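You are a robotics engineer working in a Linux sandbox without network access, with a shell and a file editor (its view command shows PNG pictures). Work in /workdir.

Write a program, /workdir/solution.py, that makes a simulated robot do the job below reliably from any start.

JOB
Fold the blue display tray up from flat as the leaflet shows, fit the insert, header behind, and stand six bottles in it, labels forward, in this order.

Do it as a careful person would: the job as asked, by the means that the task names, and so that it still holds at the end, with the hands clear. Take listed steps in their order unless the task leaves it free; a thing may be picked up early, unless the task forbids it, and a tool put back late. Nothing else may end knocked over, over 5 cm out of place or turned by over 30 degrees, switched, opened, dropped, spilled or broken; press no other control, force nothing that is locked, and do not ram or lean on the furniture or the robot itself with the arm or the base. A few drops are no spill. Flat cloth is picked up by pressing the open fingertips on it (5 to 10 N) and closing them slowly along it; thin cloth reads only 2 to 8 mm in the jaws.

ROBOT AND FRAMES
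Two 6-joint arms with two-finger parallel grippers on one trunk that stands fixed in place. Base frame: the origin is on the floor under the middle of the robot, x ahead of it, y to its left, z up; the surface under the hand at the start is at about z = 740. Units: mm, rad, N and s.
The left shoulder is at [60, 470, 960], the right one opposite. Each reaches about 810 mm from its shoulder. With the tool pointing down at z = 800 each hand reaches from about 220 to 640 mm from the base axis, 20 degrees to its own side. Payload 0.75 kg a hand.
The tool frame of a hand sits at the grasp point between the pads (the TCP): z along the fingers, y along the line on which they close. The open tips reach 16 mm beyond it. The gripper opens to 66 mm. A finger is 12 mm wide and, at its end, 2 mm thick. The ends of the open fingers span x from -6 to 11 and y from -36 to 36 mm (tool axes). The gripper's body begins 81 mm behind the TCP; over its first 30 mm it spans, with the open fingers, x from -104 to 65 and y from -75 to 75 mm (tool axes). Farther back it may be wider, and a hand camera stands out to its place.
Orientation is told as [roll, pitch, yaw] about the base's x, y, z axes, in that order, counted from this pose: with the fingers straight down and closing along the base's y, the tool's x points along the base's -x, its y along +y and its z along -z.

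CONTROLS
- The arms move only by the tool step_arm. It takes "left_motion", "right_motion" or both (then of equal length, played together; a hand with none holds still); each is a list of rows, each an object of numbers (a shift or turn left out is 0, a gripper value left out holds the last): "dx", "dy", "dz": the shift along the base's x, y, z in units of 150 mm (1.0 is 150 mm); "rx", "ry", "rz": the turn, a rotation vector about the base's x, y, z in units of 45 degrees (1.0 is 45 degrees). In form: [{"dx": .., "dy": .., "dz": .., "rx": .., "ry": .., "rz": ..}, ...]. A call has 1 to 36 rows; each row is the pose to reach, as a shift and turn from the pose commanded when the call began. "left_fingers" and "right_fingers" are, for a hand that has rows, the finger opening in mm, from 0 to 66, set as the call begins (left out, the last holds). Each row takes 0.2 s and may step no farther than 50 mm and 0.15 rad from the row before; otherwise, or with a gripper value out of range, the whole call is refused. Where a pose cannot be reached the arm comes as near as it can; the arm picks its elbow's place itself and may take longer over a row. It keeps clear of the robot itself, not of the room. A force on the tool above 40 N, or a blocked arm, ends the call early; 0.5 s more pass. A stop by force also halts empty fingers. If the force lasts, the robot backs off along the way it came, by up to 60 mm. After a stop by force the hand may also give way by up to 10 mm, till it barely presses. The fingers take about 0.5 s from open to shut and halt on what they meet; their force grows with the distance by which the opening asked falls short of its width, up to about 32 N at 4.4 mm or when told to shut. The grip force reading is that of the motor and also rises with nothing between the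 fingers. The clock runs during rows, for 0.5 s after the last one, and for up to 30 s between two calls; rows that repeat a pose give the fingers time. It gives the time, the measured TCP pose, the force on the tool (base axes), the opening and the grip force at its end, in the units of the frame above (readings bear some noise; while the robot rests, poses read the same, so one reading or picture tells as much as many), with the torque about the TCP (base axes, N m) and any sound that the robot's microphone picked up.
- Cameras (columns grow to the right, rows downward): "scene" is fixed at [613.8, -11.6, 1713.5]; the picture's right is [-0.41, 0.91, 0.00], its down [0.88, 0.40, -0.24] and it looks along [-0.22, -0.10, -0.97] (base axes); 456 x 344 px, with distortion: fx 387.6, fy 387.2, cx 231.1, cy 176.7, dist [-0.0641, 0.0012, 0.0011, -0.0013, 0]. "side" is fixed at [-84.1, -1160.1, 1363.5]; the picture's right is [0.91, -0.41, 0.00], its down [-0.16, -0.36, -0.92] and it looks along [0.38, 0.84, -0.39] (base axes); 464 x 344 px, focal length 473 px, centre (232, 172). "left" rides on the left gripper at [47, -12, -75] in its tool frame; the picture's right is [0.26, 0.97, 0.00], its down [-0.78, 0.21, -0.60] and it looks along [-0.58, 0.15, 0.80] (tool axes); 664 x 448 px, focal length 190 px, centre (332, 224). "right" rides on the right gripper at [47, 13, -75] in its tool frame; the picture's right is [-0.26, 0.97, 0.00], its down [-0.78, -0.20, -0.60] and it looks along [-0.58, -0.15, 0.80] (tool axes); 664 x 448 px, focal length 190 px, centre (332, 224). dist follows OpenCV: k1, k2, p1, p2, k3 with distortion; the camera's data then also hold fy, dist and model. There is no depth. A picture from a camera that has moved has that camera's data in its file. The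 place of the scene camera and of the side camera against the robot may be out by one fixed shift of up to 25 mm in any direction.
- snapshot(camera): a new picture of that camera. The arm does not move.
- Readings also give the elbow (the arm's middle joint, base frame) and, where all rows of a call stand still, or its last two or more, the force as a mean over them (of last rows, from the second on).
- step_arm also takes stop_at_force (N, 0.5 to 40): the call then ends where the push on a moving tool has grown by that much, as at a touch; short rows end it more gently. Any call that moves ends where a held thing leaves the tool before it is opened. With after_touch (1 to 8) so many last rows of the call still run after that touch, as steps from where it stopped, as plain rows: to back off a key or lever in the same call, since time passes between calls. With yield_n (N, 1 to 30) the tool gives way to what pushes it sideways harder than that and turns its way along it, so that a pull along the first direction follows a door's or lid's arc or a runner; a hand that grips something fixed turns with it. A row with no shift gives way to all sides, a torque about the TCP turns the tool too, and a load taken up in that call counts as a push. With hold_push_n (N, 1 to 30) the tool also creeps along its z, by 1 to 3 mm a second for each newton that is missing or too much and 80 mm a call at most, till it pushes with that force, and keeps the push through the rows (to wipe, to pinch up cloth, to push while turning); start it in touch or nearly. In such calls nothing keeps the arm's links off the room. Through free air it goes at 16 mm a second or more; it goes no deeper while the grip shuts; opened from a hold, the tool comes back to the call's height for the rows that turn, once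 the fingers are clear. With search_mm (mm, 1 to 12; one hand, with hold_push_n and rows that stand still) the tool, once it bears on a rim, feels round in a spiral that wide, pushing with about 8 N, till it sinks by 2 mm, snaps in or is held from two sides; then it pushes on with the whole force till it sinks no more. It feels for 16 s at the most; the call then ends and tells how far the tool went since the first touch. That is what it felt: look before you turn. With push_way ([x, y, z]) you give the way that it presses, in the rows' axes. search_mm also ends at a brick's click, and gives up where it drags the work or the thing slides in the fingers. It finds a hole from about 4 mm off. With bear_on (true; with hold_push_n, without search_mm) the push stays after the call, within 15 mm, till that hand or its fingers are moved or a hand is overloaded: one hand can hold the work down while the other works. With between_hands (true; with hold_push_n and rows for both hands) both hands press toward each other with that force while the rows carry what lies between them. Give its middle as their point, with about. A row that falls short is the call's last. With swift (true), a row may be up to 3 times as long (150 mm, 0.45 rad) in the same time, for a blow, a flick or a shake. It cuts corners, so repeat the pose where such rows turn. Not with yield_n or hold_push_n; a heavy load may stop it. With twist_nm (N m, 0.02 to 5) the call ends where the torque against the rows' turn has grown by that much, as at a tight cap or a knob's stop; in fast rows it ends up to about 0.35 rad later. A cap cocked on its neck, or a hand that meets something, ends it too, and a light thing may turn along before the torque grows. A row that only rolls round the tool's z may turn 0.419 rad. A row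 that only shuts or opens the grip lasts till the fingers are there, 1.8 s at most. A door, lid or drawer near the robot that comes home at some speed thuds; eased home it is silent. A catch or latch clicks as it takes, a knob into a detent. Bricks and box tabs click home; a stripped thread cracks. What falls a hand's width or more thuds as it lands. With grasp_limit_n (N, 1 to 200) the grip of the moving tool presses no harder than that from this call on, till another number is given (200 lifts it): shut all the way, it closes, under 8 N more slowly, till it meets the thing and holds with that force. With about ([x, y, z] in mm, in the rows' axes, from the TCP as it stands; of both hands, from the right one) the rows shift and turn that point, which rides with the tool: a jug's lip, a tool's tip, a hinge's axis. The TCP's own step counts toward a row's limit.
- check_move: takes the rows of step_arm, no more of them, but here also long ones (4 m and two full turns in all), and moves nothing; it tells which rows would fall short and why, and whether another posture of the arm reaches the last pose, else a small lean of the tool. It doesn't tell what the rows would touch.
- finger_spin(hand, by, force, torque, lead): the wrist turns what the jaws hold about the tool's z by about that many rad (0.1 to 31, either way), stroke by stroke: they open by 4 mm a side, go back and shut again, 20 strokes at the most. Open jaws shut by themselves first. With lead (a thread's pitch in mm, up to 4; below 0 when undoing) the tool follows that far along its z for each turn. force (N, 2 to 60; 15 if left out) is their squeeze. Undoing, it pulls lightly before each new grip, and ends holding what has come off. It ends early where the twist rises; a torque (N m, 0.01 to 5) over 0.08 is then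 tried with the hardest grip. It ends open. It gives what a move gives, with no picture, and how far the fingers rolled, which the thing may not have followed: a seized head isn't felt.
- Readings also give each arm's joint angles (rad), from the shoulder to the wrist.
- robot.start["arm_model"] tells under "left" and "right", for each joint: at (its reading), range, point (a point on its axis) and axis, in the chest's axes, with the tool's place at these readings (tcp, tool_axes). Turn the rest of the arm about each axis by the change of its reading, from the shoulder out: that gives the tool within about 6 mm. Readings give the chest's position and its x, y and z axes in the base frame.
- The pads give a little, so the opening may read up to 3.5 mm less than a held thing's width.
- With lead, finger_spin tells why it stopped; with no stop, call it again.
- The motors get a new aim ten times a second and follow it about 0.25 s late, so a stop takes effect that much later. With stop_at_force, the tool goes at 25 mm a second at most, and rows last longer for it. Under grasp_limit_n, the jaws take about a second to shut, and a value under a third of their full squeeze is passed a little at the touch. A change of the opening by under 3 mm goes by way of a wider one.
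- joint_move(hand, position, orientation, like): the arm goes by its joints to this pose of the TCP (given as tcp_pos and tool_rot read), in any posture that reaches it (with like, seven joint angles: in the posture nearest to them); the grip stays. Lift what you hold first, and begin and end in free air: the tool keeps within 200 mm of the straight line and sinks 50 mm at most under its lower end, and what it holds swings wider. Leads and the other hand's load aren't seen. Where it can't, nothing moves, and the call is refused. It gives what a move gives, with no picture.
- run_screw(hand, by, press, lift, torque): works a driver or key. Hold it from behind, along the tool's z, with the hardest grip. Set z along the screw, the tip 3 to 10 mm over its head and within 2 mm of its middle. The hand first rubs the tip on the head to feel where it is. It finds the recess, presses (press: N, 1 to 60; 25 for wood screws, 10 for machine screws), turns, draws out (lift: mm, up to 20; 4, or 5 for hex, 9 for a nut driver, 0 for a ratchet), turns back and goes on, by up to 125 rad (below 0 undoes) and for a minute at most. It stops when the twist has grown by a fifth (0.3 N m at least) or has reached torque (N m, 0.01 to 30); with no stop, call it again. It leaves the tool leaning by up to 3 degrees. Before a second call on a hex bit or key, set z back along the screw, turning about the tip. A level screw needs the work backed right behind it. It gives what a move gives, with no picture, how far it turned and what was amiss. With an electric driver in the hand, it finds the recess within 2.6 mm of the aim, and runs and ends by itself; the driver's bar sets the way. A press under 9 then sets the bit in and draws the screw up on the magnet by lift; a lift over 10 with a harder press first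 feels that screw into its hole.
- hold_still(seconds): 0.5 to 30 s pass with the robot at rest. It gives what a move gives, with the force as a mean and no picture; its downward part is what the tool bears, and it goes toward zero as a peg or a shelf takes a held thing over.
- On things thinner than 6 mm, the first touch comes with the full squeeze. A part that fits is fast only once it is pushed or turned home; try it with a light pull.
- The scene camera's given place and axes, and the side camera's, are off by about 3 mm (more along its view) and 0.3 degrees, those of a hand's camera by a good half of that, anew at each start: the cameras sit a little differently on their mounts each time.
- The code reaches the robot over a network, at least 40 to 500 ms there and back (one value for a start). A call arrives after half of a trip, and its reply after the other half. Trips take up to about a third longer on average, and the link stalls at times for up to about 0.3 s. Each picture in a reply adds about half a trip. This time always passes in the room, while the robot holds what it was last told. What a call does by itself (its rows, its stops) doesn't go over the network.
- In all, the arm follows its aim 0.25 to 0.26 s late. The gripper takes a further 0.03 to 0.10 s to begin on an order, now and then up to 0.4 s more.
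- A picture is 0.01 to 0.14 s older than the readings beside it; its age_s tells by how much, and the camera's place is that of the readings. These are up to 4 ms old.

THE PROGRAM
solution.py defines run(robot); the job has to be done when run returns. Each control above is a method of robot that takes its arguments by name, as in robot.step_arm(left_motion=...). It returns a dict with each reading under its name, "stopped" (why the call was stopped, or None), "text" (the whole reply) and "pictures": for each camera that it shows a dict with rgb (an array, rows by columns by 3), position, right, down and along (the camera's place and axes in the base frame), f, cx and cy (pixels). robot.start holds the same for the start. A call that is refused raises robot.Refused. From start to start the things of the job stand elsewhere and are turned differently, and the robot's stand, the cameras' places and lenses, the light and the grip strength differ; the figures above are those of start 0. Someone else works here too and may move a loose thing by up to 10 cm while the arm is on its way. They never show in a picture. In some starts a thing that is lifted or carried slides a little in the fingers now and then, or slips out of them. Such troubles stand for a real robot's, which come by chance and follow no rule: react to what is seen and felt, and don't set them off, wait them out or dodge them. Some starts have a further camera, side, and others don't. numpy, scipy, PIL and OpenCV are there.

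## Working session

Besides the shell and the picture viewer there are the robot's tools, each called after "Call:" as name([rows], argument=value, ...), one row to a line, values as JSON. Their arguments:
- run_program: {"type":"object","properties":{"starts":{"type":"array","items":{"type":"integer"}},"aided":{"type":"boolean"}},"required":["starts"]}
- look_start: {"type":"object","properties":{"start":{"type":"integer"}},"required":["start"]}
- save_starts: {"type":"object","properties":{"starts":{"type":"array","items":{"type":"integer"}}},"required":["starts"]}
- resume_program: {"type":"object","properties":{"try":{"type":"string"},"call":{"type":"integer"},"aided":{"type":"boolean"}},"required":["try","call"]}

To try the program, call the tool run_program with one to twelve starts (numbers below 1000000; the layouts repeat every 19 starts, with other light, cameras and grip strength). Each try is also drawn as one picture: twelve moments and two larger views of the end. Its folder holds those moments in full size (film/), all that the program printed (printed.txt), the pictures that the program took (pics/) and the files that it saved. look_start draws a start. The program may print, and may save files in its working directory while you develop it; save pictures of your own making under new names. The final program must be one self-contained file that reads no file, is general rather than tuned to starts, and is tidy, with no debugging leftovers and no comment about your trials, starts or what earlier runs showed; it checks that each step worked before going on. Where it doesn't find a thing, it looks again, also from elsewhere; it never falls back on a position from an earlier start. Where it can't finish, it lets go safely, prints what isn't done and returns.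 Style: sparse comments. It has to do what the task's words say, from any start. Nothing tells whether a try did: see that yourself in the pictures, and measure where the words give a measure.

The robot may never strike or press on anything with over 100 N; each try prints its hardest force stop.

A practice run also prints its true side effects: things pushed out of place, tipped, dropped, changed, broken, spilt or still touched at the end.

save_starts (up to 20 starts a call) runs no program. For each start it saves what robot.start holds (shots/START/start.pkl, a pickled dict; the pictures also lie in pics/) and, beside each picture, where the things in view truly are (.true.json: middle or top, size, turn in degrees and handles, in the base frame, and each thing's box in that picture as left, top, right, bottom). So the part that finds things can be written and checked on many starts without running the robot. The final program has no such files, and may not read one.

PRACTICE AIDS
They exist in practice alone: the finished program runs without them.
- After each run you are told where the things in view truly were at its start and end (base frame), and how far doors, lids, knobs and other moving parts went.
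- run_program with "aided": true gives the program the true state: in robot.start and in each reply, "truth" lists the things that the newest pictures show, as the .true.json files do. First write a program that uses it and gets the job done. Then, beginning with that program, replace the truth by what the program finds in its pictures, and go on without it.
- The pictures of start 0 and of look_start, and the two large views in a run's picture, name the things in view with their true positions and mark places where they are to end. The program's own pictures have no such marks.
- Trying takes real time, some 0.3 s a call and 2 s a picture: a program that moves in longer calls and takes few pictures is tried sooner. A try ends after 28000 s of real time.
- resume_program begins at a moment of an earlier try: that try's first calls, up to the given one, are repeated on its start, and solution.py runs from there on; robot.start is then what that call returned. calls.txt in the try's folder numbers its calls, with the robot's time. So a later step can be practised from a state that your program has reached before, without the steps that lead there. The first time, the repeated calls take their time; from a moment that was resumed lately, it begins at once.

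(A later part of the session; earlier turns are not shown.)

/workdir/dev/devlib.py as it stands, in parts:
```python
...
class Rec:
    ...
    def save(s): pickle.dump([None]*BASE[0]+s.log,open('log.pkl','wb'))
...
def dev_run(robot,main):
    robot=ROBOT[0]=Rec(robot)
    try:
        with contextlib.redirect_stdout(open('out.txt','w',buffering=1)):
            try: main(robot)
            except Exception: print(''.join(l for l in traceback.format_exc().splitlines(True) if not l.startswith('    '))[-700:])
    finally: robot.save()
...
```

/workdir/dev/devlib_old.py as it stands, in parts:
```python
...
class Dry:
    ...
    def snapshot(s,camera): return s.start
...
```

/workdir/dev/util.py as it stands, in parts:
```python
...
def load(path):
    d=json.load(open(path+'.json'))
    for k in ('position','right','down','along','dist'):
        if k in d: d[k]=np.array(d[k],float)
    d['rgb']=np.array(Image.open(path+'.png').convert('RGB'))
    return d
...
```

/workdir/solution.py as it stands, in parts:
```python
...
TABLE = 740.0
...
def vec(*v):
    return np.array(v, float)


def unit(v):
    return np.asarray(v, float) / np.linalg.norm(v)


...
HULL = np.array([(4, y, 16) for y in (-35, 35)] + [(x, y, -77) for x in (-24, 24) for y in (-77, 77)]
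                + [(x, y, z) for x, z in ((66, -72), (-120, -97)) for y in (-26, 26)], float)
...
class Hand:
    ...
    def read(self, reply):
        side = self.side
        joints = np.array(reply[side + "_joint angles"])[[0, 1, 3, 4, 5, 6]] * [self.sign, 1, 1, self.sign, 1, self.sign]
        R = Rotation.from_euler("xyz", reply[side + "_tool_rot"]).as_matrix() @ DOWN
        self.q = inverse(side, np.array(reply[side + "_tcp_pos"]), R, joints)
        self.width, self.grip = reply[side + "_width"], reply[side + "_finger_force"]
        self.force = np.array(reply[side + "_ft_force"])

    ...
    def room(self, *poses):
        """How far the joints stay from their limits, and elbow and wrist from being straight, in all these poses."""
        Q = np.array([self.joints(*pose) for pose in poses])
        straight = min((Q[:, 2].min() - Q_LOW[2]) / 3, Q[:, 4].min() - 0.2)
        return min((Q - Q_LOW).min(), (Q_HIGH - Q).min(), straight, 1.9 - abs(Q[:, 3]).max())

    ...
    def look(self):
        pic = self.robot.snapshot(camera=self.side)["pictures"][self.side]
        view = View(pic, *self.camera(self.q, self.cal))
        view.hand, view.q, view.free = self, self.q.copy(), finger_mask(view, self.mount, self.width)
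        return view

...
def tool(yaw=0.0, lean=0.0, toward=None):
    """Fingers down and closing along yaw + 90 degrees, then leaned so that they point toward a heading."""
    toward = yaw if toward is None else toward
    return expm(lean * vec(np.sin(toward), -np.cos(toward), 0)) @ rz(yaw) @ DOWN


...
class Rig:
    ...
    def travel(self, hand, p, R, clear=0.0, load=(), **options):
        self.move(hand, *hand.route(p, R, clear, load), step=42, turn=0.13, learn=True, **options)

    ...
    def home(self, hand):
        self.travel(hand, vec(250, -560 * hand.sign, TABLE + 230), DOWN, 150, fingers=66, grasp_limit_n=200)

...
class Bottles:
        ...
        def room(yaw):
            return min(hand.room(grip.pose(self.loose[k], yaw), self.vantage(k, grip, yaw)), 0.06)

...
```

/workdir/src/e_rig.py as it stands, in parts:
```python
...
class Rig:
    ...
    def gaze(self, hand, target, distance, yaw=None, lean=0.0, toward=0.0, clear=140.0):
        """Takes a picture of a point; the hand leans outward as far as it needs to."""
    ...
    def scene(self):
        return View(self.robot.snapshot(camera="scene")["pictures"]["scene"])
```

```bash
cd /workdir && cat src/i_job.py; cat sol; cat brief; cat dev/devlib.py
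```

```text
# ---------------------------------------------------------------- the job

class Job:
    def __init__(self, robot):
        self.rig = Rig(robot)
        self.folder, self.bottles, self.insert = Folder(self.rig), Bottles(self.rig), Insert(self.rig)
        self.sightings, self.blanks = [], []

    def sight(self, hand, distance, clear, *turns):
        """Looks at the flat blank with the hand turned in several ways, and fits the arm's errors to what it sees."""
        folder, good = self.folder, 0
        for yaw, lean, toward in turns:
            view = self.rig.gaze(hand, frame(folder.tray).origin, distance, yaw, lean, toward, clear)
            tray, _ = spot_tray(view, folder.tray)
            pose = vec(*[tray[name] for name in PLACE])
            seen = sight_blank(view, pose)
            log("sight", hand.side, pose, seen and "%.2f" % seen[3])
            if seen is None or seen[3] < 0.5:
                continue
            for blanks in (self.blanks, self.blanks + [pose]):
                sightings = self.sightings + [(view, len(blanks) - 1, seen)]
                cals, blanks, errors = calibrate(self.rig.hands, sightings, blanks)
                log("cal", len(blanks), blanks[-1], abs(errors).max(1))
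                if abs(errors).max() < 2.5:
                    self.sightings, self.blanks, (self.rig.left.cal, self.rig.right.cal) = sightings, blanks, cals
                    folder.tray.update(zip(PLACE, blanks[-1]))
                    good += 1
                    break
        if good < 2:
            raise Failed("the blank's outline was not seen well")

    def new_blank(self):
        self.blanks.append(vec(*[self.folder.tray[name] for name in PLACE]))

    def learn_arms(self):
        for hand in self.rig.hands:
            self.rig.home(hand)
        self.folder.tray, misfit = spot_tray(self.rig.scene(), self.folder.tray)
        if misfit > 0.12:
            self.folder.find()
        self.new_blank()
        for hand in self.rig.hands[::-1]:
            out = hand.bearing(frame(self.folder.tray).origin)
            self.sight(hand, 300, 140, (out, 0, 0), (out + 0.9, 0.2, out + 1.2), (out - 0.9, 0.2, out - 1.2))
            self.rig.home(hand)

    def clear_bottles(self):
        self.bottles.clear_away()
        self.rig.home(self.rig.left)

    def find_insert(self):
        """Finds the loose insert; the right arm may hide it from the scene camera."""
        rig, guesses = self.rig, []
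        for park in (rig.home, rig.aside):
            park(rig.right)
            guesses.append(spot_insert(rig.scene()))
        places = [pose[0][:2] for _, pose in sorted(guesses, key=lambda guess: -guess[0]) if pose]
        self.insert.find(rig.right, places[:1] + [(400, -480), (400, -650), (540, -480), (400, -300)] + places[1:])

    def clear_insert(self):
        self.find_insert()
        p, R = self.insert.pose
        if any(x < 600 and y > -400 for x, y, _ in SLAB @ R.T + p):
            self.insert.set_aside()

    def square_blank(self):
        folder, rig = self.folder, self.rig
        for _ in range(8):
            folder.see(rig.right, {}, x=60, z=190)
            if folder.settled(WALL_STATIONS[1], 15):
                break
        else:
            raise Failed("the blank does not slide")
        rig.aside(rig.left)
        self.new_blank()
        half = np.pi / 2
        self.sight(rig.right, 200, 60, (0, 0.5, half), (-0.5, 0.1, 0), (half, 0.3, half))
        rig.home(rig.right)
        self.sight(rig.left, 200, 60, (-half, 0.3, -half), (0, 0.5, -half), (half, 0.35, -half))
        rig.travel(rig.left, frame(folder.tray).at(-260, 0, 140), rig.left.aim()[1], 100)

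    def right_ears(self):
        folder, rig = self.folder, self.rig
        rig.aside(rig.right)
        folder.hold(rig.left, EAR_STATION)
        folder.fold_ears(rig.right)
        folder.let_go(rig.left)

    def end(self, hand, holder, station, sweep_station=None):
        folder, rig = self.folder, self.rig
        if not folder.is_shut(hand):
            rig.aside(hand)
            folder.hold(holder, station)
            folder.fold_ears(hand)
            if sweep_station:
                folder.draw_to(holder, sweep_station)
                folder.see(hand, {})
            folder.close_end(hand, holder)
            folder.let_go(holder)
        rig.aside(holder)
        folder.lock_end(hand)

    def fit_insert(self):
        """Fits the insert, unless it is seen to sit in the tray already, and checks it."""
        rig, folder, insert = self.rig, self.folder, self.insert
        rig.home(rig.left)
        for _ in range(2):
            view = folder.overlook(rig.right, x=60, z=200)
            seen, rims = fit_insert(view, level(*[folder.tray[name] for name in PLACE], CARD))
            log("in tray", rims, seen[0])
            if rims > 3 and header_shown(view, seen):
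                insert.pose = seen
                return rig.home(rig.right)
            self.find_insert()
            folder.see(rig.right, {}, x=60)
            insert.fit(level(*[folder.tray[name] for name in PLACE], CARD))
        raise Failed("the insert does not sit in the tray")

    def add_bottle(self):
        rig, bottles = self.rig, self.bottles
        if not (bottles.insert and bottles.loose):
            near = (bottles.insert or self.insert.pose)[0]
            if bottles.insert and bottles.tick_off(rig.gaze(rig.left, near, 300, clear=150)):
                return
            places = near[:2] + [(0, 0), (0, 90), (0, -90), (90, 0), (-90, 0)]
            bottles.insert = self.insert.find(rig.left, places, CARD, bottles.empty)
            bottles.survey()
        bottles.stand_in()

    def stand_back(self):
        """Puts down what the hands hold, opens them and takes them away from the work."""
        rig = self.rig
        for carrier in (self.bottles, self.insert):
            with contextlib.suppress(Failed):
                carrier.put_back()
            carrier.grip = None
        self.bottles.loose, self.folder.held = [], None
        for hand in rig.hands:
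            hand.bear()
            p, R = hand.pose()
            if hand.point()[2] < TABLE + 130:
                with contextlib.suppress(Failed):
                    rig.move(hand, (p + UP * 2, R), fingers=min(hand.width + 14, 66), grasp_limit_n=200, rest=2)
                with contextlib.suppress(Failed):
                    rig.move(hand, (p + UP * 60, R))
        for hand in rig.hands:
            with contextlib.suppress(Failed):
                rig.home(hand)

    def attempt(self, name, step):
        for _ in range(8):
            try:
                step()
                return True
            except (Failed, ValueError, cv2.error) as problem:
                print(f"{name}: {problem}")
                self.stand_back()
        return False

    def steps(self):
        rig, folder = self.rig, self.folder
        return [("finding the blank", self.learn_arms),
                ("moving the bottles aside", self.clear_bottles),
                ("moving the insert aside", self.clear_insert),
                ("squaring the blank", self.square_blank),
                ("the back wall", lambda: folder.raise_wall(1)),
                ("the front wall", lambda: folder.raise_wall(-1)),
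                ("the right ears", self.right_ears),
                ("the left end", lambda: self.end(rig.left, rig.right, EAR_STATION, BEND_STATION)),
                ("the right end", lambda: self.end(rig.right, rig.left, LAST_STATION)),
                ("the insert", self.fit_insert),
                *[(f"bottle {k + 1}", self.add_bottle) for k in range(6)],
                ("taking the hand away", lambda: rig.home(rig.left))]


def run(robot):
    job = Job(robot)
    steps = job.steps()
    while steps and job.attempt(*steps[0]):
        steps.pop(0)
    print("Not done: " + ", ".join(name for name, _ in steps) if steps else "Done.")
#!/bin/bash
printf "exec(open('/workdir/dev/devlib.py').read())\ndef run(robot): dev_run(robot,lambda r:play(r,$1))\n" > /workdir/solution.py
#!/bin/bash
cd /workdir; n=${1:-$(ls runs | tail -1 | cut -c1-3)}
for d in runs/${n}_*; do echo "== $d $(grep '## step' $d/out.txt | tail -1)"; grep -E "FAIL|GAVE|Error|^[a-z].*: |!!" $d/out.txt | grep -v "heard: click, click" | cut -c1-${W:-170} | head -${N:-8}; done
import pickle,glob,sys,os,contextlib,traceback,time,json
exec(''.join(open(f).read() for f in sorted(glob.glob('/workdir/src/*.py'))))
np.set_printoptions(suppress=True,precision=1,linewidth=170)
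ROBOT=[None];BASE=[0]
class Rec:
    def __init__(s,robot):
        s.robot=robot;s.start=robot.start;s.Refused=robot.Refused;s.log=[('start',{},robot.start,None)];s.last=robot.start;s.known={}
    def __getattr__(s,name):
        f=getattr(s.robot,name)
        def g(**kw):
            r=f(**kw); s.log.append((name,kw,r,None));s.last=r
            if name!='snapshot':
                ex=[l for l in r['text'].split('\n') if l and not l.startswith(('left_','right_','time','chest','left joints','right joints','stops so far'))]
                if ex or r['stopped']: print('   !!',ncall(),(r['stopped'] or '')[:80],[e[:130] for e in ex if not e.startswith('stopped')])
            return r
        return g
    def save(s): pickle.dump([None]*BASE[0]+s.log,open('log.pkl','wb'))
def ncall(): return BASE[0]+len(ROBOT[0].log)-1
def truth(r,name): return [t for t in r.get('truth',[]) if t['name']==name]
def brief(r):
    t=truth(r,'blue display tray')
    return ' '.join('%s=%.0f'%(''.join(w[0] for w in t['name'].split()[3:]),t['now']) for t in r.get('truth',[]) if abs(t.get('now',0))>1.5)+(' @%d,%d,%d %d t%s'%(*t[0]['centre'],t[0]['yaw'],t[0]['tilt']) if t else '')
def log(*a):
    if ROBOT[0] is None: return print(*a)
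    r=ROBOT[0];print(ncall(),*a,*(['|',brief(r.last)[:110]] if a[0] in('see','find') else []))
def tell(s): return '%.1f %.1f %.1f '%(s['x'],s['y'],np.degrees(s['yaw']))+' '.join('%s=%.1f'%(''.join(w[0] for w in k.split()),np.degrees(s[k])) for k in CREASES if abs(s[k])>.02)
class Pk(pickle.Pickler):
    def persistent_id(s,o):
        if o is ROBOT[0] and o is not None: return 'robot'
        if isinstance(o,type) and globals().get(o.__name__) is o and o.__module__==Hand.__module__: return o.__name__
class Up(pickle.Unpickler):
    def persistent_load(s,n): return ROBOT[0] if n=='robot' else globals()[n]
def keep(job,k):
    Pk(open(f'state_{k}.pkl','wb')).dump((job,ncall()));print('## step',k,'call',ncall(),'cpu %d'%time.process_time())
def rundir(run): return f'/workdir/runs/{run}' if run and os.path.isdir(f'/workdir/runs/{run}') else sorted(glob.glob(f'/workdir/runs/{run}*'))[-1]
def restore(run,k):
    job,BASE[0]=Up(open(f'{rundir(run)}/state_{k}.pkl','rb')).load();return job
def dev_run(robot,main):
    robot=ROBOT[0]=Rec(robot)
    try:
        with contextlib.redirect_stdout(open('out.txt','w',buffering=1)):
            try: main(robot)
            except Exception: print(''.join(l for l in traceback.format_exc().splitlines(True) if not l.startswith('    '))[-700:])
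    finally: robot.save()
def getlog(run): return pickle.load(open(rundir(run)+'/log.pkl','rb'))
def save_sheet(ims,cols=2,scale=1):
    sys.path.insert(0,'/workdir/dev');from util import montage;montage(ims,cols,'/workdir/pics/sheet.png',scale)
def sheet(run,ids=None,cam=None,scale=1,cols=3,crop=None):
    ims=[]
    for i,e in enumerate(getlog(run)):
        if e and e[0]=='snapshot' and (ids is None or i in ids) and (cam is None or e[1]['camera']==cam):
            im=np.array(e[2]['pictures'][e[1]['camera']]['rgb'])
            if crop: im=im[crop[1]:crop[3],crop[0]:crop[2]].copy()
            cv2.putText(im,str(i),(3,16),0,.55,(255,0,0),2);ims.append(im)
    save_sheet(ims,cols,scale)
def load_view(L,i,rig):
    n,kw,r,_=L[i];cam=kw['camera'];pic=r['pictures'][cam]
    if cam in('scene','side'): return View(pic)
    h=getattr(rig,cam);h.read([x[2] for x in L[:i] if x and "left_joint angles" in x[2]][-1]);v=View(pic,*h.camera(h.q,h.cal));v.free=finger_mask(v,h.mount,h.width);v.hand=h;v.q=h.q;return v
def overlay(v,polys,weight=None):
    im=v.rgb.copy()
    if weight is not None: im[weight<.5]//=2
    m=(draw(v,polys,1)>.5).astype(np.uint8);im[(m-cv2.erode(m,np.ones((3,3),np.uint8)))>0]=(255,0,0);return im
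def shot(k):
    s=pickle.load(open(f'/workdir/shots/{k}/start.pkl','rb'));T={}
    for f in glob.glob(f'/workdir/shots/{k}/pics/*.true.json'):
        for t in json.load(open(f))['things']: T[t['name'],tuple(t['centre'])]=t
    return s,list(T.values())
def hand_boxes(w):
    B=[((-24,-77,-100),(24,77,-77)),((-120,-26,-142),(-40,26,-97)),((25,-25,-93),(66,25,-72)),((-42,-35,-200),(35,35,-100))]
    for s in (1,-1):
        for z0,z1,x0,x1,t in ((4,16,-4,11,7),(-10,4,-10,14,13),(-30,-10,-17,18,21),(-77,-30,-27,28,26)):
            y=sorted((s*w/2,s*(w/2+t)));B.append(((x0,y[0],z0),(x1,y[1],z1)))
    return np.array(B,float)
def hands_gap(a,wa,b,wb):
    g=np.stack(np.meshgrid(*[np.linspace(0,1,5)]*3),-1).reshape(-1,3);best=1e9
    for (p,R),w,(p2,R2),w2 in ((a,wa,b,wb),(b,wb,a,wa)):
        B=hand_boxes(w);P=(B[:,None,0]+(B[:,None,1]-B[:,None,0])*g).reshape(-1,3);P=(P@R.T+p-p2)@R2;C=hand_boxes(w2)
        best=min(best,np.linalg.norm(np.maximum(np.maximum(C[:,None,0]-P,P-C[:,None,1]),0),axis=-1).min())
    return best
def play(robot,run=None,first=0,last=99,at=None,prep=None):
    job=restore(run,first) if run else Job(robot)
    if run:
        for k,v in vars(Bottles(job.rig)).items(): vars(job.bottles).setdefault(k,v)
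    if at:
        BASE[0]=at
        for h in job.rig.hands: h.read(robot.start);h.resync()
        if prep: exec(prep)
        _sb(job)
    for k,(name,step) in enumerate(job.steps()):
        if first<=k<=last:
            if not job.attempt(name,step): return print('GAVE UP',name)
            keep(job,k+1)

_sb=Job.stand_back
def sb(s):
    print('   FAIL at',ncall(),[(f.name,f.lineno) for f in traceback.extract_tb(sys.exc_info()[2])][1:]);_sb(s)
Job.stand_back=sb

def calls(run,a,b,state=None,side=None):
    L=getlog(run);rig=restore(run,state or 1).rig
    for i in range(a,b+1):
        name,kw,r,_=L[i]
        if name!='step_arm': print(i,name,kw);continue
        sd='left' if 'left_motion' in kw else 'right';h=getattr(rig,sd);h.read(r);p,R=h.pose()
        print(i,sd[0],len(kw[sd+'_motion']),kw.get(sd+'_fingers'),kw.get('grasp_limit_n'),h.point()-UP*TABLE,'w%.1f g%.0f'%(h.width,h.grip),h.force,brief(r)[-60:],(r['stopped'] or '')[:40],r.get('heard') or '')
```

```bash
cd /workdir && ls -la runs/056_start137 | head -40; ls pics dev | head -80; cat sheet o
```

```text
total 67412
drwxr-xr-x   2 agent agent     4096 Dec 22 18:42 .
drwxr-xr-x 116 agent agent     4096 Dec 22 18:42 ..
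-rw-r--r--   1 agent agent    12909 Jan  1  1970 calls.txt
-rw-r--r--   1 agent agent  1141658 Jan  1  1970 film.png
-rw-r--r--   1 agent agent     9928 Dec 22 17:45 out.txt
-rw-r--r--   1 agent agent        0 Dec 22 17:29 printed.txt
-rw-r--r--   1 agent agent       93 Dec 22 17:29 solution.py
-rw-r--r--   1 agent agent 33921043 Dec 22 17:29 state_1.pkl
-rw-r--r--   1 agent agent 33921447 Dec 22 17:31 state_2.pkl
dev:
D3.pkl
__pycache__
an1.py
an10.py
an11.py
an12.py
an13.py
an14.py
an15.py
an16.py
an17.py
an18.py
an19.py
an2.py
an20.py
an3.py
an4.py
an5.py
an6.py
an7.py
an8.py
an9.py
cal3.pkl
devlib.py
devlib_old.py
fine.py
fold1.py
fold2.py
grip.pkl
kin.py
lib0.py
poses3.pkl
solution_055.py
solution_056.py
src_043
src_049
src_050
src_054
src_056
state_a.pkl
state_b.pkl
state_c.pkl
state_d.pkl
state_e.pkl
state_f.pkl
t1.py
t2.py
util.py
vis0.py

pics:
a.png
all_left.png
all_right.png
all_scene.png
all_side.png
sheet.png
#!/usr/bin/env python3
exec(open('/workdir/dev/devlib.py').read())
import argparse
a=argparse.ArgumentParser();a.add_argument('ids',nargs='*',type=int);a.add_argument('-r');a.add_argument('-s',type=float,default=1);a.add_argument('-c',type=int,default=3);a.add_argument('-x');a.add_argument('-m');a=a.parse_args()
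sheet(a.r or '',a.ids or None,a.m,a.s,a.c,a.x and eval(a.x))
#!/bin/bash
for d in $(ls -d /workdir/runs/$(ls /workdir/runs | tail -1 | cut -c1-3)_*); do echo "== $d"; cut -c1-${W:-200} $d/out.txt; done
```

View /workdir/runs/057_start203/film.png

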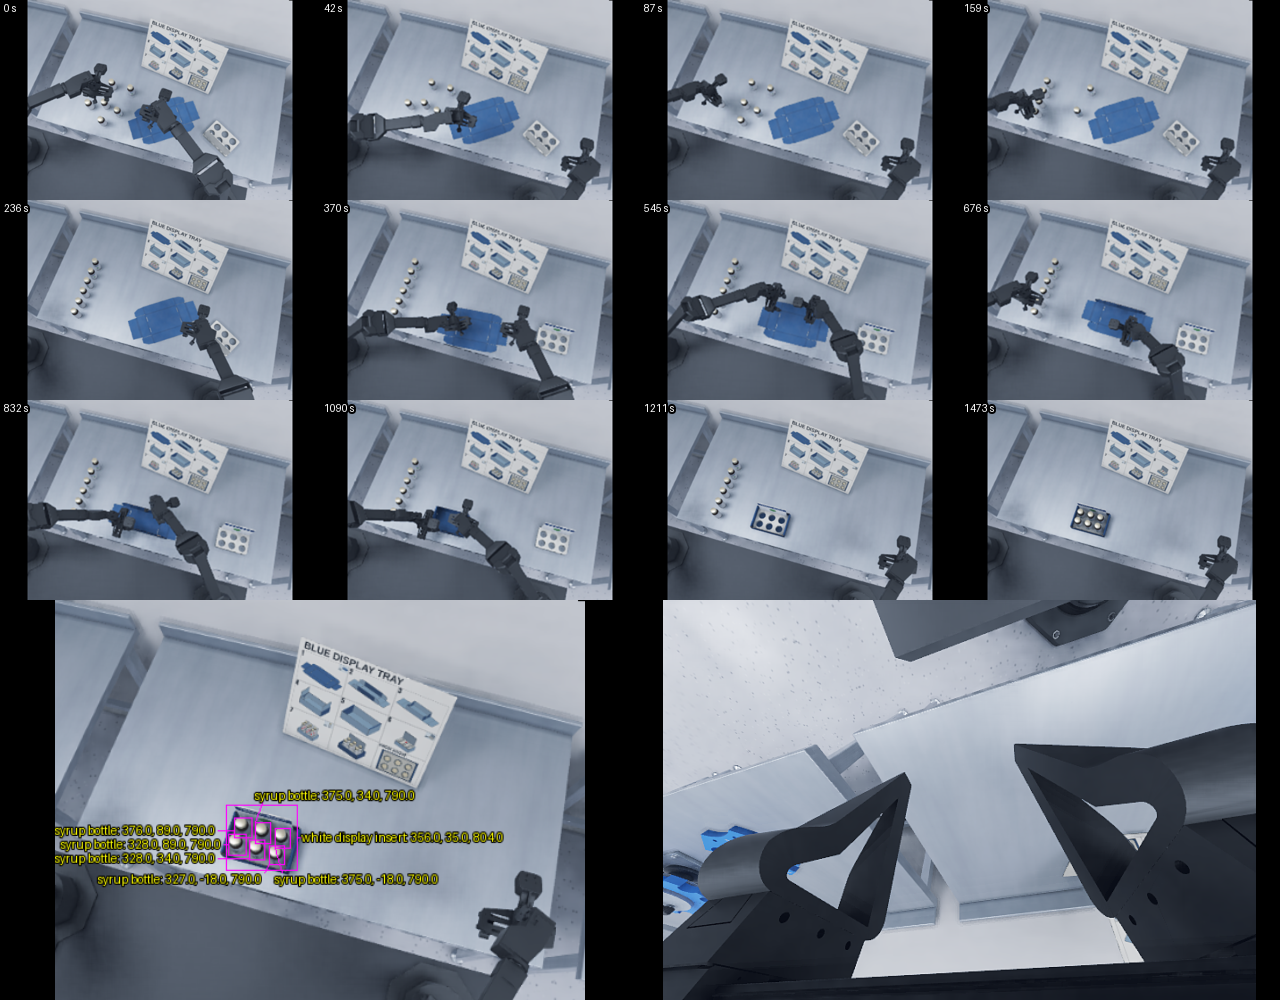

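```bash
cd /workdir && cat > /tmp/look.py <<'EOF'
exec(open('/workdir/dev/devlib.py').read())
def main(robot):
    robot.start=dict(robot.start); robot.start['pictures']={s:robot.snapshot(camera=s)['pictures'][s] for s in ('left','right')}
    rig=Rig(robot)
    from PIL import Image
    def shot(h,name,eye,target,yaw):
        # camera at eye, looking at target
        best=None
        for yaw in np.arange(-3.1,3.2,0.2):
          for lean in np.arange(0,1.5,0.1):
            for tw in (np.arctan2(*(target-eye)[1::-1]),):
                R=tool(yaw,lean,tw); p=eye-R@h.mount[0]
                if (p[2]+HULL@R[2]).min()<TABLE+25: continue
                if h.room((p,R))<0.03: continue
                d=(R@h.mount[1]).T@unit(target-eye)
                s=d@unit([0,-0.55,1])
                if best is None or s>best[0]: best=(s,p,R)
        if not best: print('no',name);return
        try:
            rig.travel(h,best[1],best[2],150,fingers=66,rest=3)
            Image.fromarray(h.look().rgb).save(name+'.png')
        except Failed as e: print(name,e)
    T=vec(354,34,765)
    shot(rig.right,'leaf1',vec(640,-60,930),vec(800,-60,830),0)
    shot(rig.right,'leaf2',vec(660,-180,880),vec(780,-180,790),0)
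    shot(rig.right,'back',vec(540,-30,880),T,0)
    shot(rig.right,'front',vec(200,-60,880),T,0)
    rig.home(rig.right)
    shot(rig.left,'back2',vec(540,110,880),T,0)
    shot(rig.left,'front2',vec(200,110,880),T,0)
def run(robot): dev_run(robot,main)
EOF
cp /tmp/look.py solution.py; tail -3 runs/057_start203/calls.txt
```

```text
635 1467.3 s step_arm
636 1467.8 s snapshot
637 1472.4 s step_arm
```

Call:
resume_program(try="057_start203", call=637)

```text
start 203: the program ran to its end; ended at 1515 s after 13 calls; force stops 1, the hardest at 40 N; side effects: none; picture: runs/058_start203/film.png
truly, at the start (base frame, mm): blue display tray middle [417.0, -132.0, 741.0], turned 124.0 degrees; white display insert middle [397.0, -450.0, 802.0], turned 60.0 degrees; syrup bottle middle [381.0, 111.0, 788.0], turned -40.0 degrees; syrup bottle middle [379.0, 272.0, 788.0], turned -171.0 degrees; syrup bottle middle [519.0, 83.0, 788.0], turned -57.0 degrees; syrup bottle middle [310.0, 175.0, 788.0], turned 131.0 degrees; syrup bottle middle [523.0, 191.0, 788.0], turned -95.0 degrees; syrup bottle middle [404.0, 191.0, 788.0], turned -156.0 degrees; blue display tray right back ear middle [287.0, -82.0, 741.0], turned to -0.0 degrees (shut 90.0, open 0.0); blue display tray back wall middle [349.0, -178.0, 741.0], turned to -0.0 degrees (shut 90.0, open 0.0); blue display tray right outer wall middle [354.0, -37.0, 741.0], turned to 0.0 degrees (shut 90.0, open 0.0); blue display tray right wall top middle [339.0, -15.0, 741.0], turned to -0.0 degrees (shut 90.0, open 0.0); blue display tray right inner wall middle [325.0, 6.0, 741.0], turned to -0.0 degrees (shut 90.0, open 0.0); blue display tray right front ear middle [421.0, 7.0, 741.0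], turned to -0.0 degrees (shut 90.0, open 0.0); blue display tray front wall middle [486.0, -86.0, 741.0], turned to -0.0 degrees (shut 90.0, open 0.0); blue display tray left back ear middle [414.0, -271.0, 741.0], turned to 0.0 degrees (shut 90.0, open 0.0)
truly, at the end (base frame, mm): blue display tray middle [354.0, 34.0, 741.0], turned 90.0 degrees; white display insert middle [356.0, 35.0, 804.0], turned -90.0 degrees; syrup bottle middle [376.0, 89.0, 790.0], turned -89.0 degrees; syrup bottle middle [375.0, -18.0, 790.0], turned -87.0 degrees; syrup bottle middle [328.0, 89.0, 790.0], turned -87.0 degrees; syrup bottle middle [327.0, -18.0, 790.0], turned -89.0 degrees; syrup bottle middle [328.0, 34.0, 790.0], turned -90.0 degrees; syrup bottle middle [375.0, 34.0, 790.0], turned -88.0 degrees; blue display tray back wall middle [295.0, 34.0, 764.0], turned to 88.2 degrees (shut 90.0, open 0.0); blue display tray right wall top middle [354.0, 123.0, 788.0], turned to 87.7 degrees (shut 90.0, open 0.0); blue display tray right back ear middle [320.0, 123.0, 764.0], turned to 89.5 degrees (shut 90.0, open 0.0); blue display tray right inner wall middle [354.0, 120.0, 765.0], turned to 91.8 degrees (shut 90.0, open 0.0); blue display tray right outer wall middle [354.0, 125.0, 765.0], turned to 89.4 degrees (shut 90.0, open 0.0); blue display tray right front ear middle [389.0, 123.0, 765.0], turned to 89.5 degrees (shut 90.0, open 0.0); blue display tray left wall top middle [354.0, -55.0, 788.0], turned to 88.3 degrees (shut 90.0, open 0.0); blue display tray left back ear middle [321.0, -55.0, 764.0], turned to 89.5 degrees (shut 90.0, open 0.0)
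truly, parts that move: blue display tray right back ear turns from 90 (shut) to 0 (open) degrees: -0 at the start, -6.4 to 144.6 on the way, 89.5 at the end; blue display tray back wall turns from 90 (shut) to 0 (open) degrees: -0 at the start, -0 to 143.6 on the way, 88.2 at the end; blue display tray right outer wall turns from 90 (shut) to 0 (open) degrees: 0 at the start, -0.3 to 90.6 on the way, 89.4 at the end; blue display tray right wall top turns from 90 (shut) to 0 (open) degrees: -0 at the start, -0.1 to 103.6 on the way, 87.7 at the end; blue display tray right inner wall turns from 90 (shut) to 0 (open) degrees: -0 at the start, -0.1 to 107.3 on the way, 91.8 at the end; blue display tray right front ear turns from 90 (shut) to 0 (open) degrees: -0 at the start, -9.9 to 145.2 on the way, 89.5 at the end; blue display tray front wall turns from 90 (shut) to 0 (open) degrees: -0 at the start, -0 to 145.9 on the way, 86.2 at the end; blue display tray left back ear turns from 90 (shut) to 0 (open) degrees: 0 at the start, -6.4 to 145.6 on the way, 89.5 at the end
```

```bash
cd /workdir && ./build && cat runs/058_start203/out.txt; ls runs/058_start203; python3 -c "
from PIL import Image
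import glob
fs=[f'runs/058_start203/{n}.png' for n in ('leaf1','leaf2','back','front','back2','front2')]
import os
fs=[f for f in fs if os.path.exists(f)]
W=Image.new('RGB',(664*2,448*((len(fs)+1)//2)))
for i,f in enumerate(fs): W.paste(Image.open(f),(664*(i%2),448*(i//2)))
W.save('pics/look.png');print(fs)"
```

```text
2046 lines
no back
back2 the left arm cannot reach [463. 124. 923.]
calls.txt
film
film.png
front.png
front2.png
leaf1.png
leaf2.png
log.pkl
out.txt
pics
printed.txt
solution.py
['runs/058_start203/leaf1.png', 'runs/058_start203/leaf2.png', 'runs/058_start203/front.png', 'runs/058_start203/front2.png']
```

View /workdir/pics/look.png

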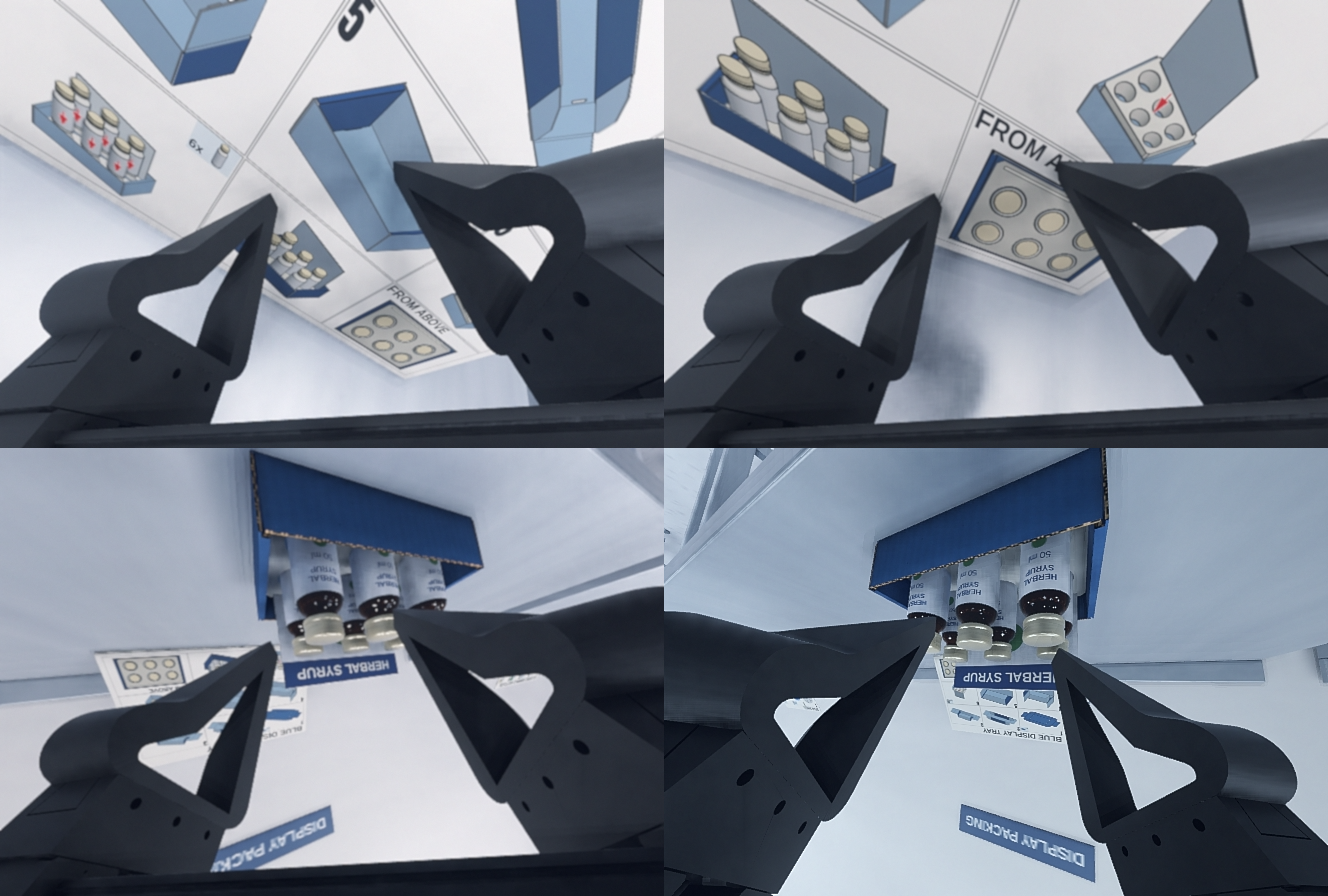

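```bash
cd /workdir && cat > solution.py <<'EOF'
exec(open('/workdir/dev/devlib.py').read())
def main(robot):
    robot.start=dict(robot.start); robot.start['pictures']={s:robot.snapshot(camera=s)['pictures'][s] for s in ('left','right')}
    rig=Rig(robot)
    from PIL import Image
    Image.fromarray(rig.gaze(rig.right,vec(520,0,740),200,0.0,clear=140).rgb).save('a.png')
    Image.fromarray(rig.gaze(rig.right,vec(560,-30,740),170,1.3,clear=90).rgb).save('b.png')
def run(robot): dev_run(robot,main)
EOF
```

```text
(no output)
```

Call:
resume_program(try="057_start203", call=637)

```text
start 203: the program ran to its end; ended at 1486 s after 6 calls; force stops 0; side effects: none; picture: runs/059_start203/film.png
truly, at the start (base frame, mm): blue display tray middle [417.0, -132.0, 741.0], turned 124.0 degrees; white display insert middle [397.0, -450.0, 802.0], turned 60.0 degrees; syrup bottle middle [381.0, 111.0, 788.0], turned -40.0 degrees; syrup bottle middle [379.0, 272.0, 788.0], turned -171.0 degrees; syrup bottle middle [519.0, 83.0, 788.0], turned -57.0 degrees; syrup bottle middle [310.0, 175.0, 788.0], turned 131.0 degrees; syrup bottle middle [523.0, 191.0, 788.0], turned -95.0 degrees; syrup bottle middle [404.0, 191.0, 788.0], turned -156.0 degrees; blue display tray right back ear middle [287.0, -82.0, 741.0], turned to -0.0 degrees (shut 90.0, open 0.0); blue display tray back wall middle [349.0, -178.0, 741.0], turned to -0.0 degrees (shut 90.0, open 0.0); blue display tray right outer wall middle [354.0, -37.0, 741.0], turned to 0.0 degrees (shut 90.0, open 0.0); blue display tray right wall top middle [339.0, -15.0, 741.0], turned to -0.0 degrees (shut 90.0, open 0.0); blue display tray right inner wall middle [325.0, 6.0,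 741.0], turned to -0.0 degrees (shut 90.0, open 0.0); blue display tray right front ear middle [421.0, 7.0, 741.0], turned to -0.0 degrees (shut 90.0, open 0.0); blue display tray front wall middle [486.0, -86.0, 741.0], turned to -0.0 degrees (shut 90.0, open 0.0); blue display tray left back ear middle [414.0, -271.0, 741.0], turned to 0.0 degrees (shut 90.0, open 0.0)
truly, at the end (base frame, mm): white display insert middle [356.0, 35.0, 804.0], turned -90.0 degrees; syrup bottle middle [376.0, 89.0, 790.0], turned -89.0 degrees; syrup bottle middle [375.0, -18.0, 790.0], turned -87.0 degrees; syrup bottle middle [328.0, 89.0, 790.0], turned -87.0 degrees; syrup bottle middle [327.0, -18.0, 790.0], turned -89.0 degrees; syrup bottle middle [328.0, 34.0, 790.0], turned -90.0 degrees; syrup bottle middle [375.0, 34.0, 790.0], turned -88.0 degrees; blue display tray front wall middle [414.0, 34.0, 764.0], turned to 86.2 degrees (shut 90.0, open 0.0); blue display tray left wall top middle [354.0, -55.0, 788.0], turned to 88.3 degrees (shut 90.0, open 0.0); blue display tray left inner wall middle [354.0, -52.0, 765.0], turned to 92.0 degrees (shut 90.0, open 0.0); blue display tray left outer wall middle [354.0, -57.0, 765.0], turned to 89.4 degrees (shut 90.0, open 0.0); leaflet middle [754.0, -141.0, 873.0], turned -99.0 degrees; blue display tray right wall top middle [354.0, 123.0, 788.0], turned to 87.7 degrees (shut 90.0, open 0.0); blue display tray right inner wall middle [354.0, 120.0, 765.0], turned to 91.8 degrees (shut 90.0, open 0.0); blue display tray right outer wall middle [354.0, 125.0, 765.0], turned to 89.4 degrees (shut 90.0, open 0.0); blue display tray back wall middle [295.0, 34.0, 764.0], turned to 88.2 degrees (shut 90.0, open 0.0)
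truly, parts that move: blue display tray right back ear turns from 90 (shut) to 0 (open) degrees: -0 at the start, -0 to -0 on the way, -0 at the end; blue display tray back wall turns from 90 (shut) to 0 (open) degrees: -0 at the start, -0 to 88.2 on the way, 88.2 at the end; blue display tray right outer wall turns from 90 (shut) to 0 (open) degrees: 0 at the start, 0 to 89.4 on the way, 89.4 at the end; blue display tray right wall top turns from 90 (shut) to 0 (open) degrees: -0 at the start, -0 to 87.7 on the way, 87.7 at the end; blue display tray right inner wall turns from 90 (shut) to 0 (open) degrees: -0 at the start, -0 to 91.8 on the way, 91.8 at the end; blue display tray right front ear turns from 90 (shut) to 0 (open) degrees: -0 at the start, -0 to -0 on the way, -0 at the end; blue display tray front wall turns from 90 (shut) to 0 (open) degrees: -0 at the start, -0 to 86.2 on the way, 86.2 at the end; blue display tray left back ear turns from 90 (shut) to 0 (open) degrees: 0 at the start, 0 to 0 on the way, 0 at the end
```

```bash
cd /workdir && ./build && d=$(ls -d runs/059*) && cat $d/out.txt; python3 -c "
from PIL import Image
import os
fs=[f for f in ('$d/a.png','$d/b.png') if os.path.exists(f)]
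W=Image.new('RGB',(664*2,448))
for i,f in enumerate(fs): W.paste(Image.open(f),(664*(i%2),0))
W.save('pics/look.png');print(fs)"
```

```text
2046 lines
['runs/059_start203/a.png', 'runs/059_start203/b.png']
```

View /workdir/pics/look.png

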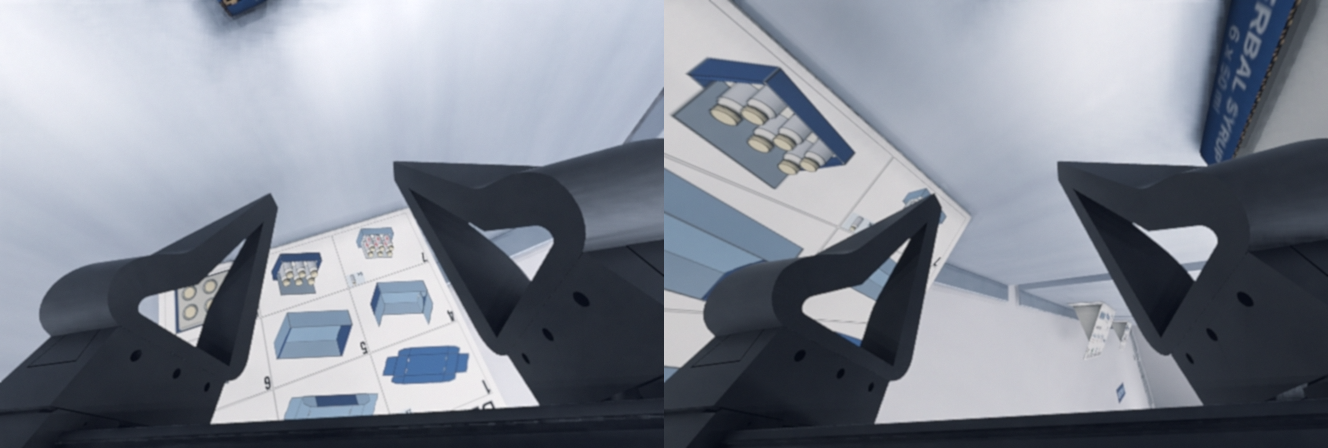

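Call:
look_start(start=203)

```text
time: 0.0
left_tcp_pos: [381.5, 169.3, 967.9]
left_tool_rot: [0.015, 0.016, -0.005]
left_ft_force: [0.9, 0.0, 0.2]
left_ft_torque: [0.0, -0.04, 0.03]
left_width: 65.9
left_finger_force: 0.0
left_joint angles: [0.752, 0.318, 0.0, 1.45, 0.0, 1.396, 0.747]
left_elbow: [169.9, 368.9, 1223.3]
right_tcp_pos: [331.8, -120.3, 990.8]
right_tool_rot: [-0.017, 0.012, 0.001]
right_ft_force: [-0.5, -0.4, -0.4]
right_ft_torque: [-0.06, 0.0, -0.02]
right_width: 65.8
right_finger_force: 0.1
right_joint angles: [0.909, 0.316, 0.0, 1.375, 0.0, 1.471, 0.906]
right_elbow: [151.6, -351.9, 1228.1]
chest position: [-0.0, 0.2, 960.1]
chest axes: [[1.0, -0.0004, 0.0], [0.0004, 1.0, 0.0], [0.0, 0.0, 1.0]]
pictures: runs/060_start203/pics/000_scene.png, runs/060_start203/pics/000_right.png, runs/060_start203/pics/000_left.png, runs/060_start203/pics/000_side.png
```

```bash
cd /workdir && ls shots | tr '\n' ' '; python3 - <<'EOF'
import json,glob
for k in range(19):
    for f in sorted(glob.glob(f'/workdir/shots/{k}/pics/*scene.true.json')):
        T=json.load(open(f))['things']
        t=[t for t in T if t['name']=='blue display tray'][0]
        print(k,t['centre'],t['yaw'])
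print(t)
print([x for x in T if 'front wall' in x['name'] or 'back wall' in x['name']])
EOF
```

```text
0 1 10 11 12 13 14 15 16 17 18 2 3 4 5 6 7 8 9 0 [449.0, -164.0, 741.0] -97.0
1 [447.0, -122.0, 741.0] -140.0
2 [374.0, -244.0, 741.0] -88.0
3 [487.0, -71.0, 741.0] -87.0
4 [424.0, -107.0, 741.0] -84.0
5 [429.0, -68.0, 741.0] 117.0
6 [395.0, -131.0, 741.0] -122.0
7 [372.0, -79.0, 741.0] -107.0
8 [431.0, -119.0, 741.0] -96.0
9 [464.0, -137.0, 741.0] 100.0
10 [438.0, -109.0, 741.0] -111.0
11 [449.0, -71.0, 741.0] 74.0
12 [460.0, -162.0, 741.0] -126.0
13 [417.0, -132.0, 741.0] 124.0
14 [439.0, -56.0, 741.0] -115.0
15 [452.0, -167.0, 741.0] -81.0
16 [386.0, -89.0, 741.0] -63.0
17 [403.0, -126.0, 741.0] 127.0
18 [463.0, -83.0, 741.0] -119.0
{'name': 'blue display tray', 'centre': [463.0, -83.0, 741.0], 'size': [181.0, 117.0, 2.0], 'yaw': -119.0, 'tilt': 0, 'foot_top_z': [740.0, 742.0], 'box': [240, 149, 298, 186]}
[{'name': 'blue display tray front wall', 'centre': [391.0, -43.0, 741.0], 'moves': 'turns', 'axis': [0.49, 0.87, 0.0], 'pivot': [412.0, -55.0, 741.0], 'now': -0.0, 'shut_open': [90.0, 0.0], 'box': [244, 181, 299, 200]}, {'name': 'blue display tray back wall', 'centre': [535.0, -123.0, 741.0], 'moves': 'turns', 'axis': [-0.49, -0.87, 0.0], 'pivot': [514.0, -112.0, 741.0], 'now': -0.0, 'shut_open': [90.0, 0.0], 'box': [240, 133, 292, 151]}]
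```

```bash
cd /workdir && python3 -c "
from PIL import Image
d='runs/060_start203/pics/000_'
a=Image.open(d+'scene.png').convert('RGB');b=Image.open(d+'right.png').convert('RGB')
print(a.size,b.size)
a=a.resize((a.width*2,a.height*2),Image.LANCZOS);b=b.resize((int(b.width*1.5),int(b.height*1.5)),Image.LANCZOS)
W=Image.new('RGB',(a.width+b.width,max(a.height,b.height)));W.paste(a,(0,0));W.paste(b,(a.width,0));W.save('pics/look.png')"
```

```text
(456, 344) (664, 448)
```

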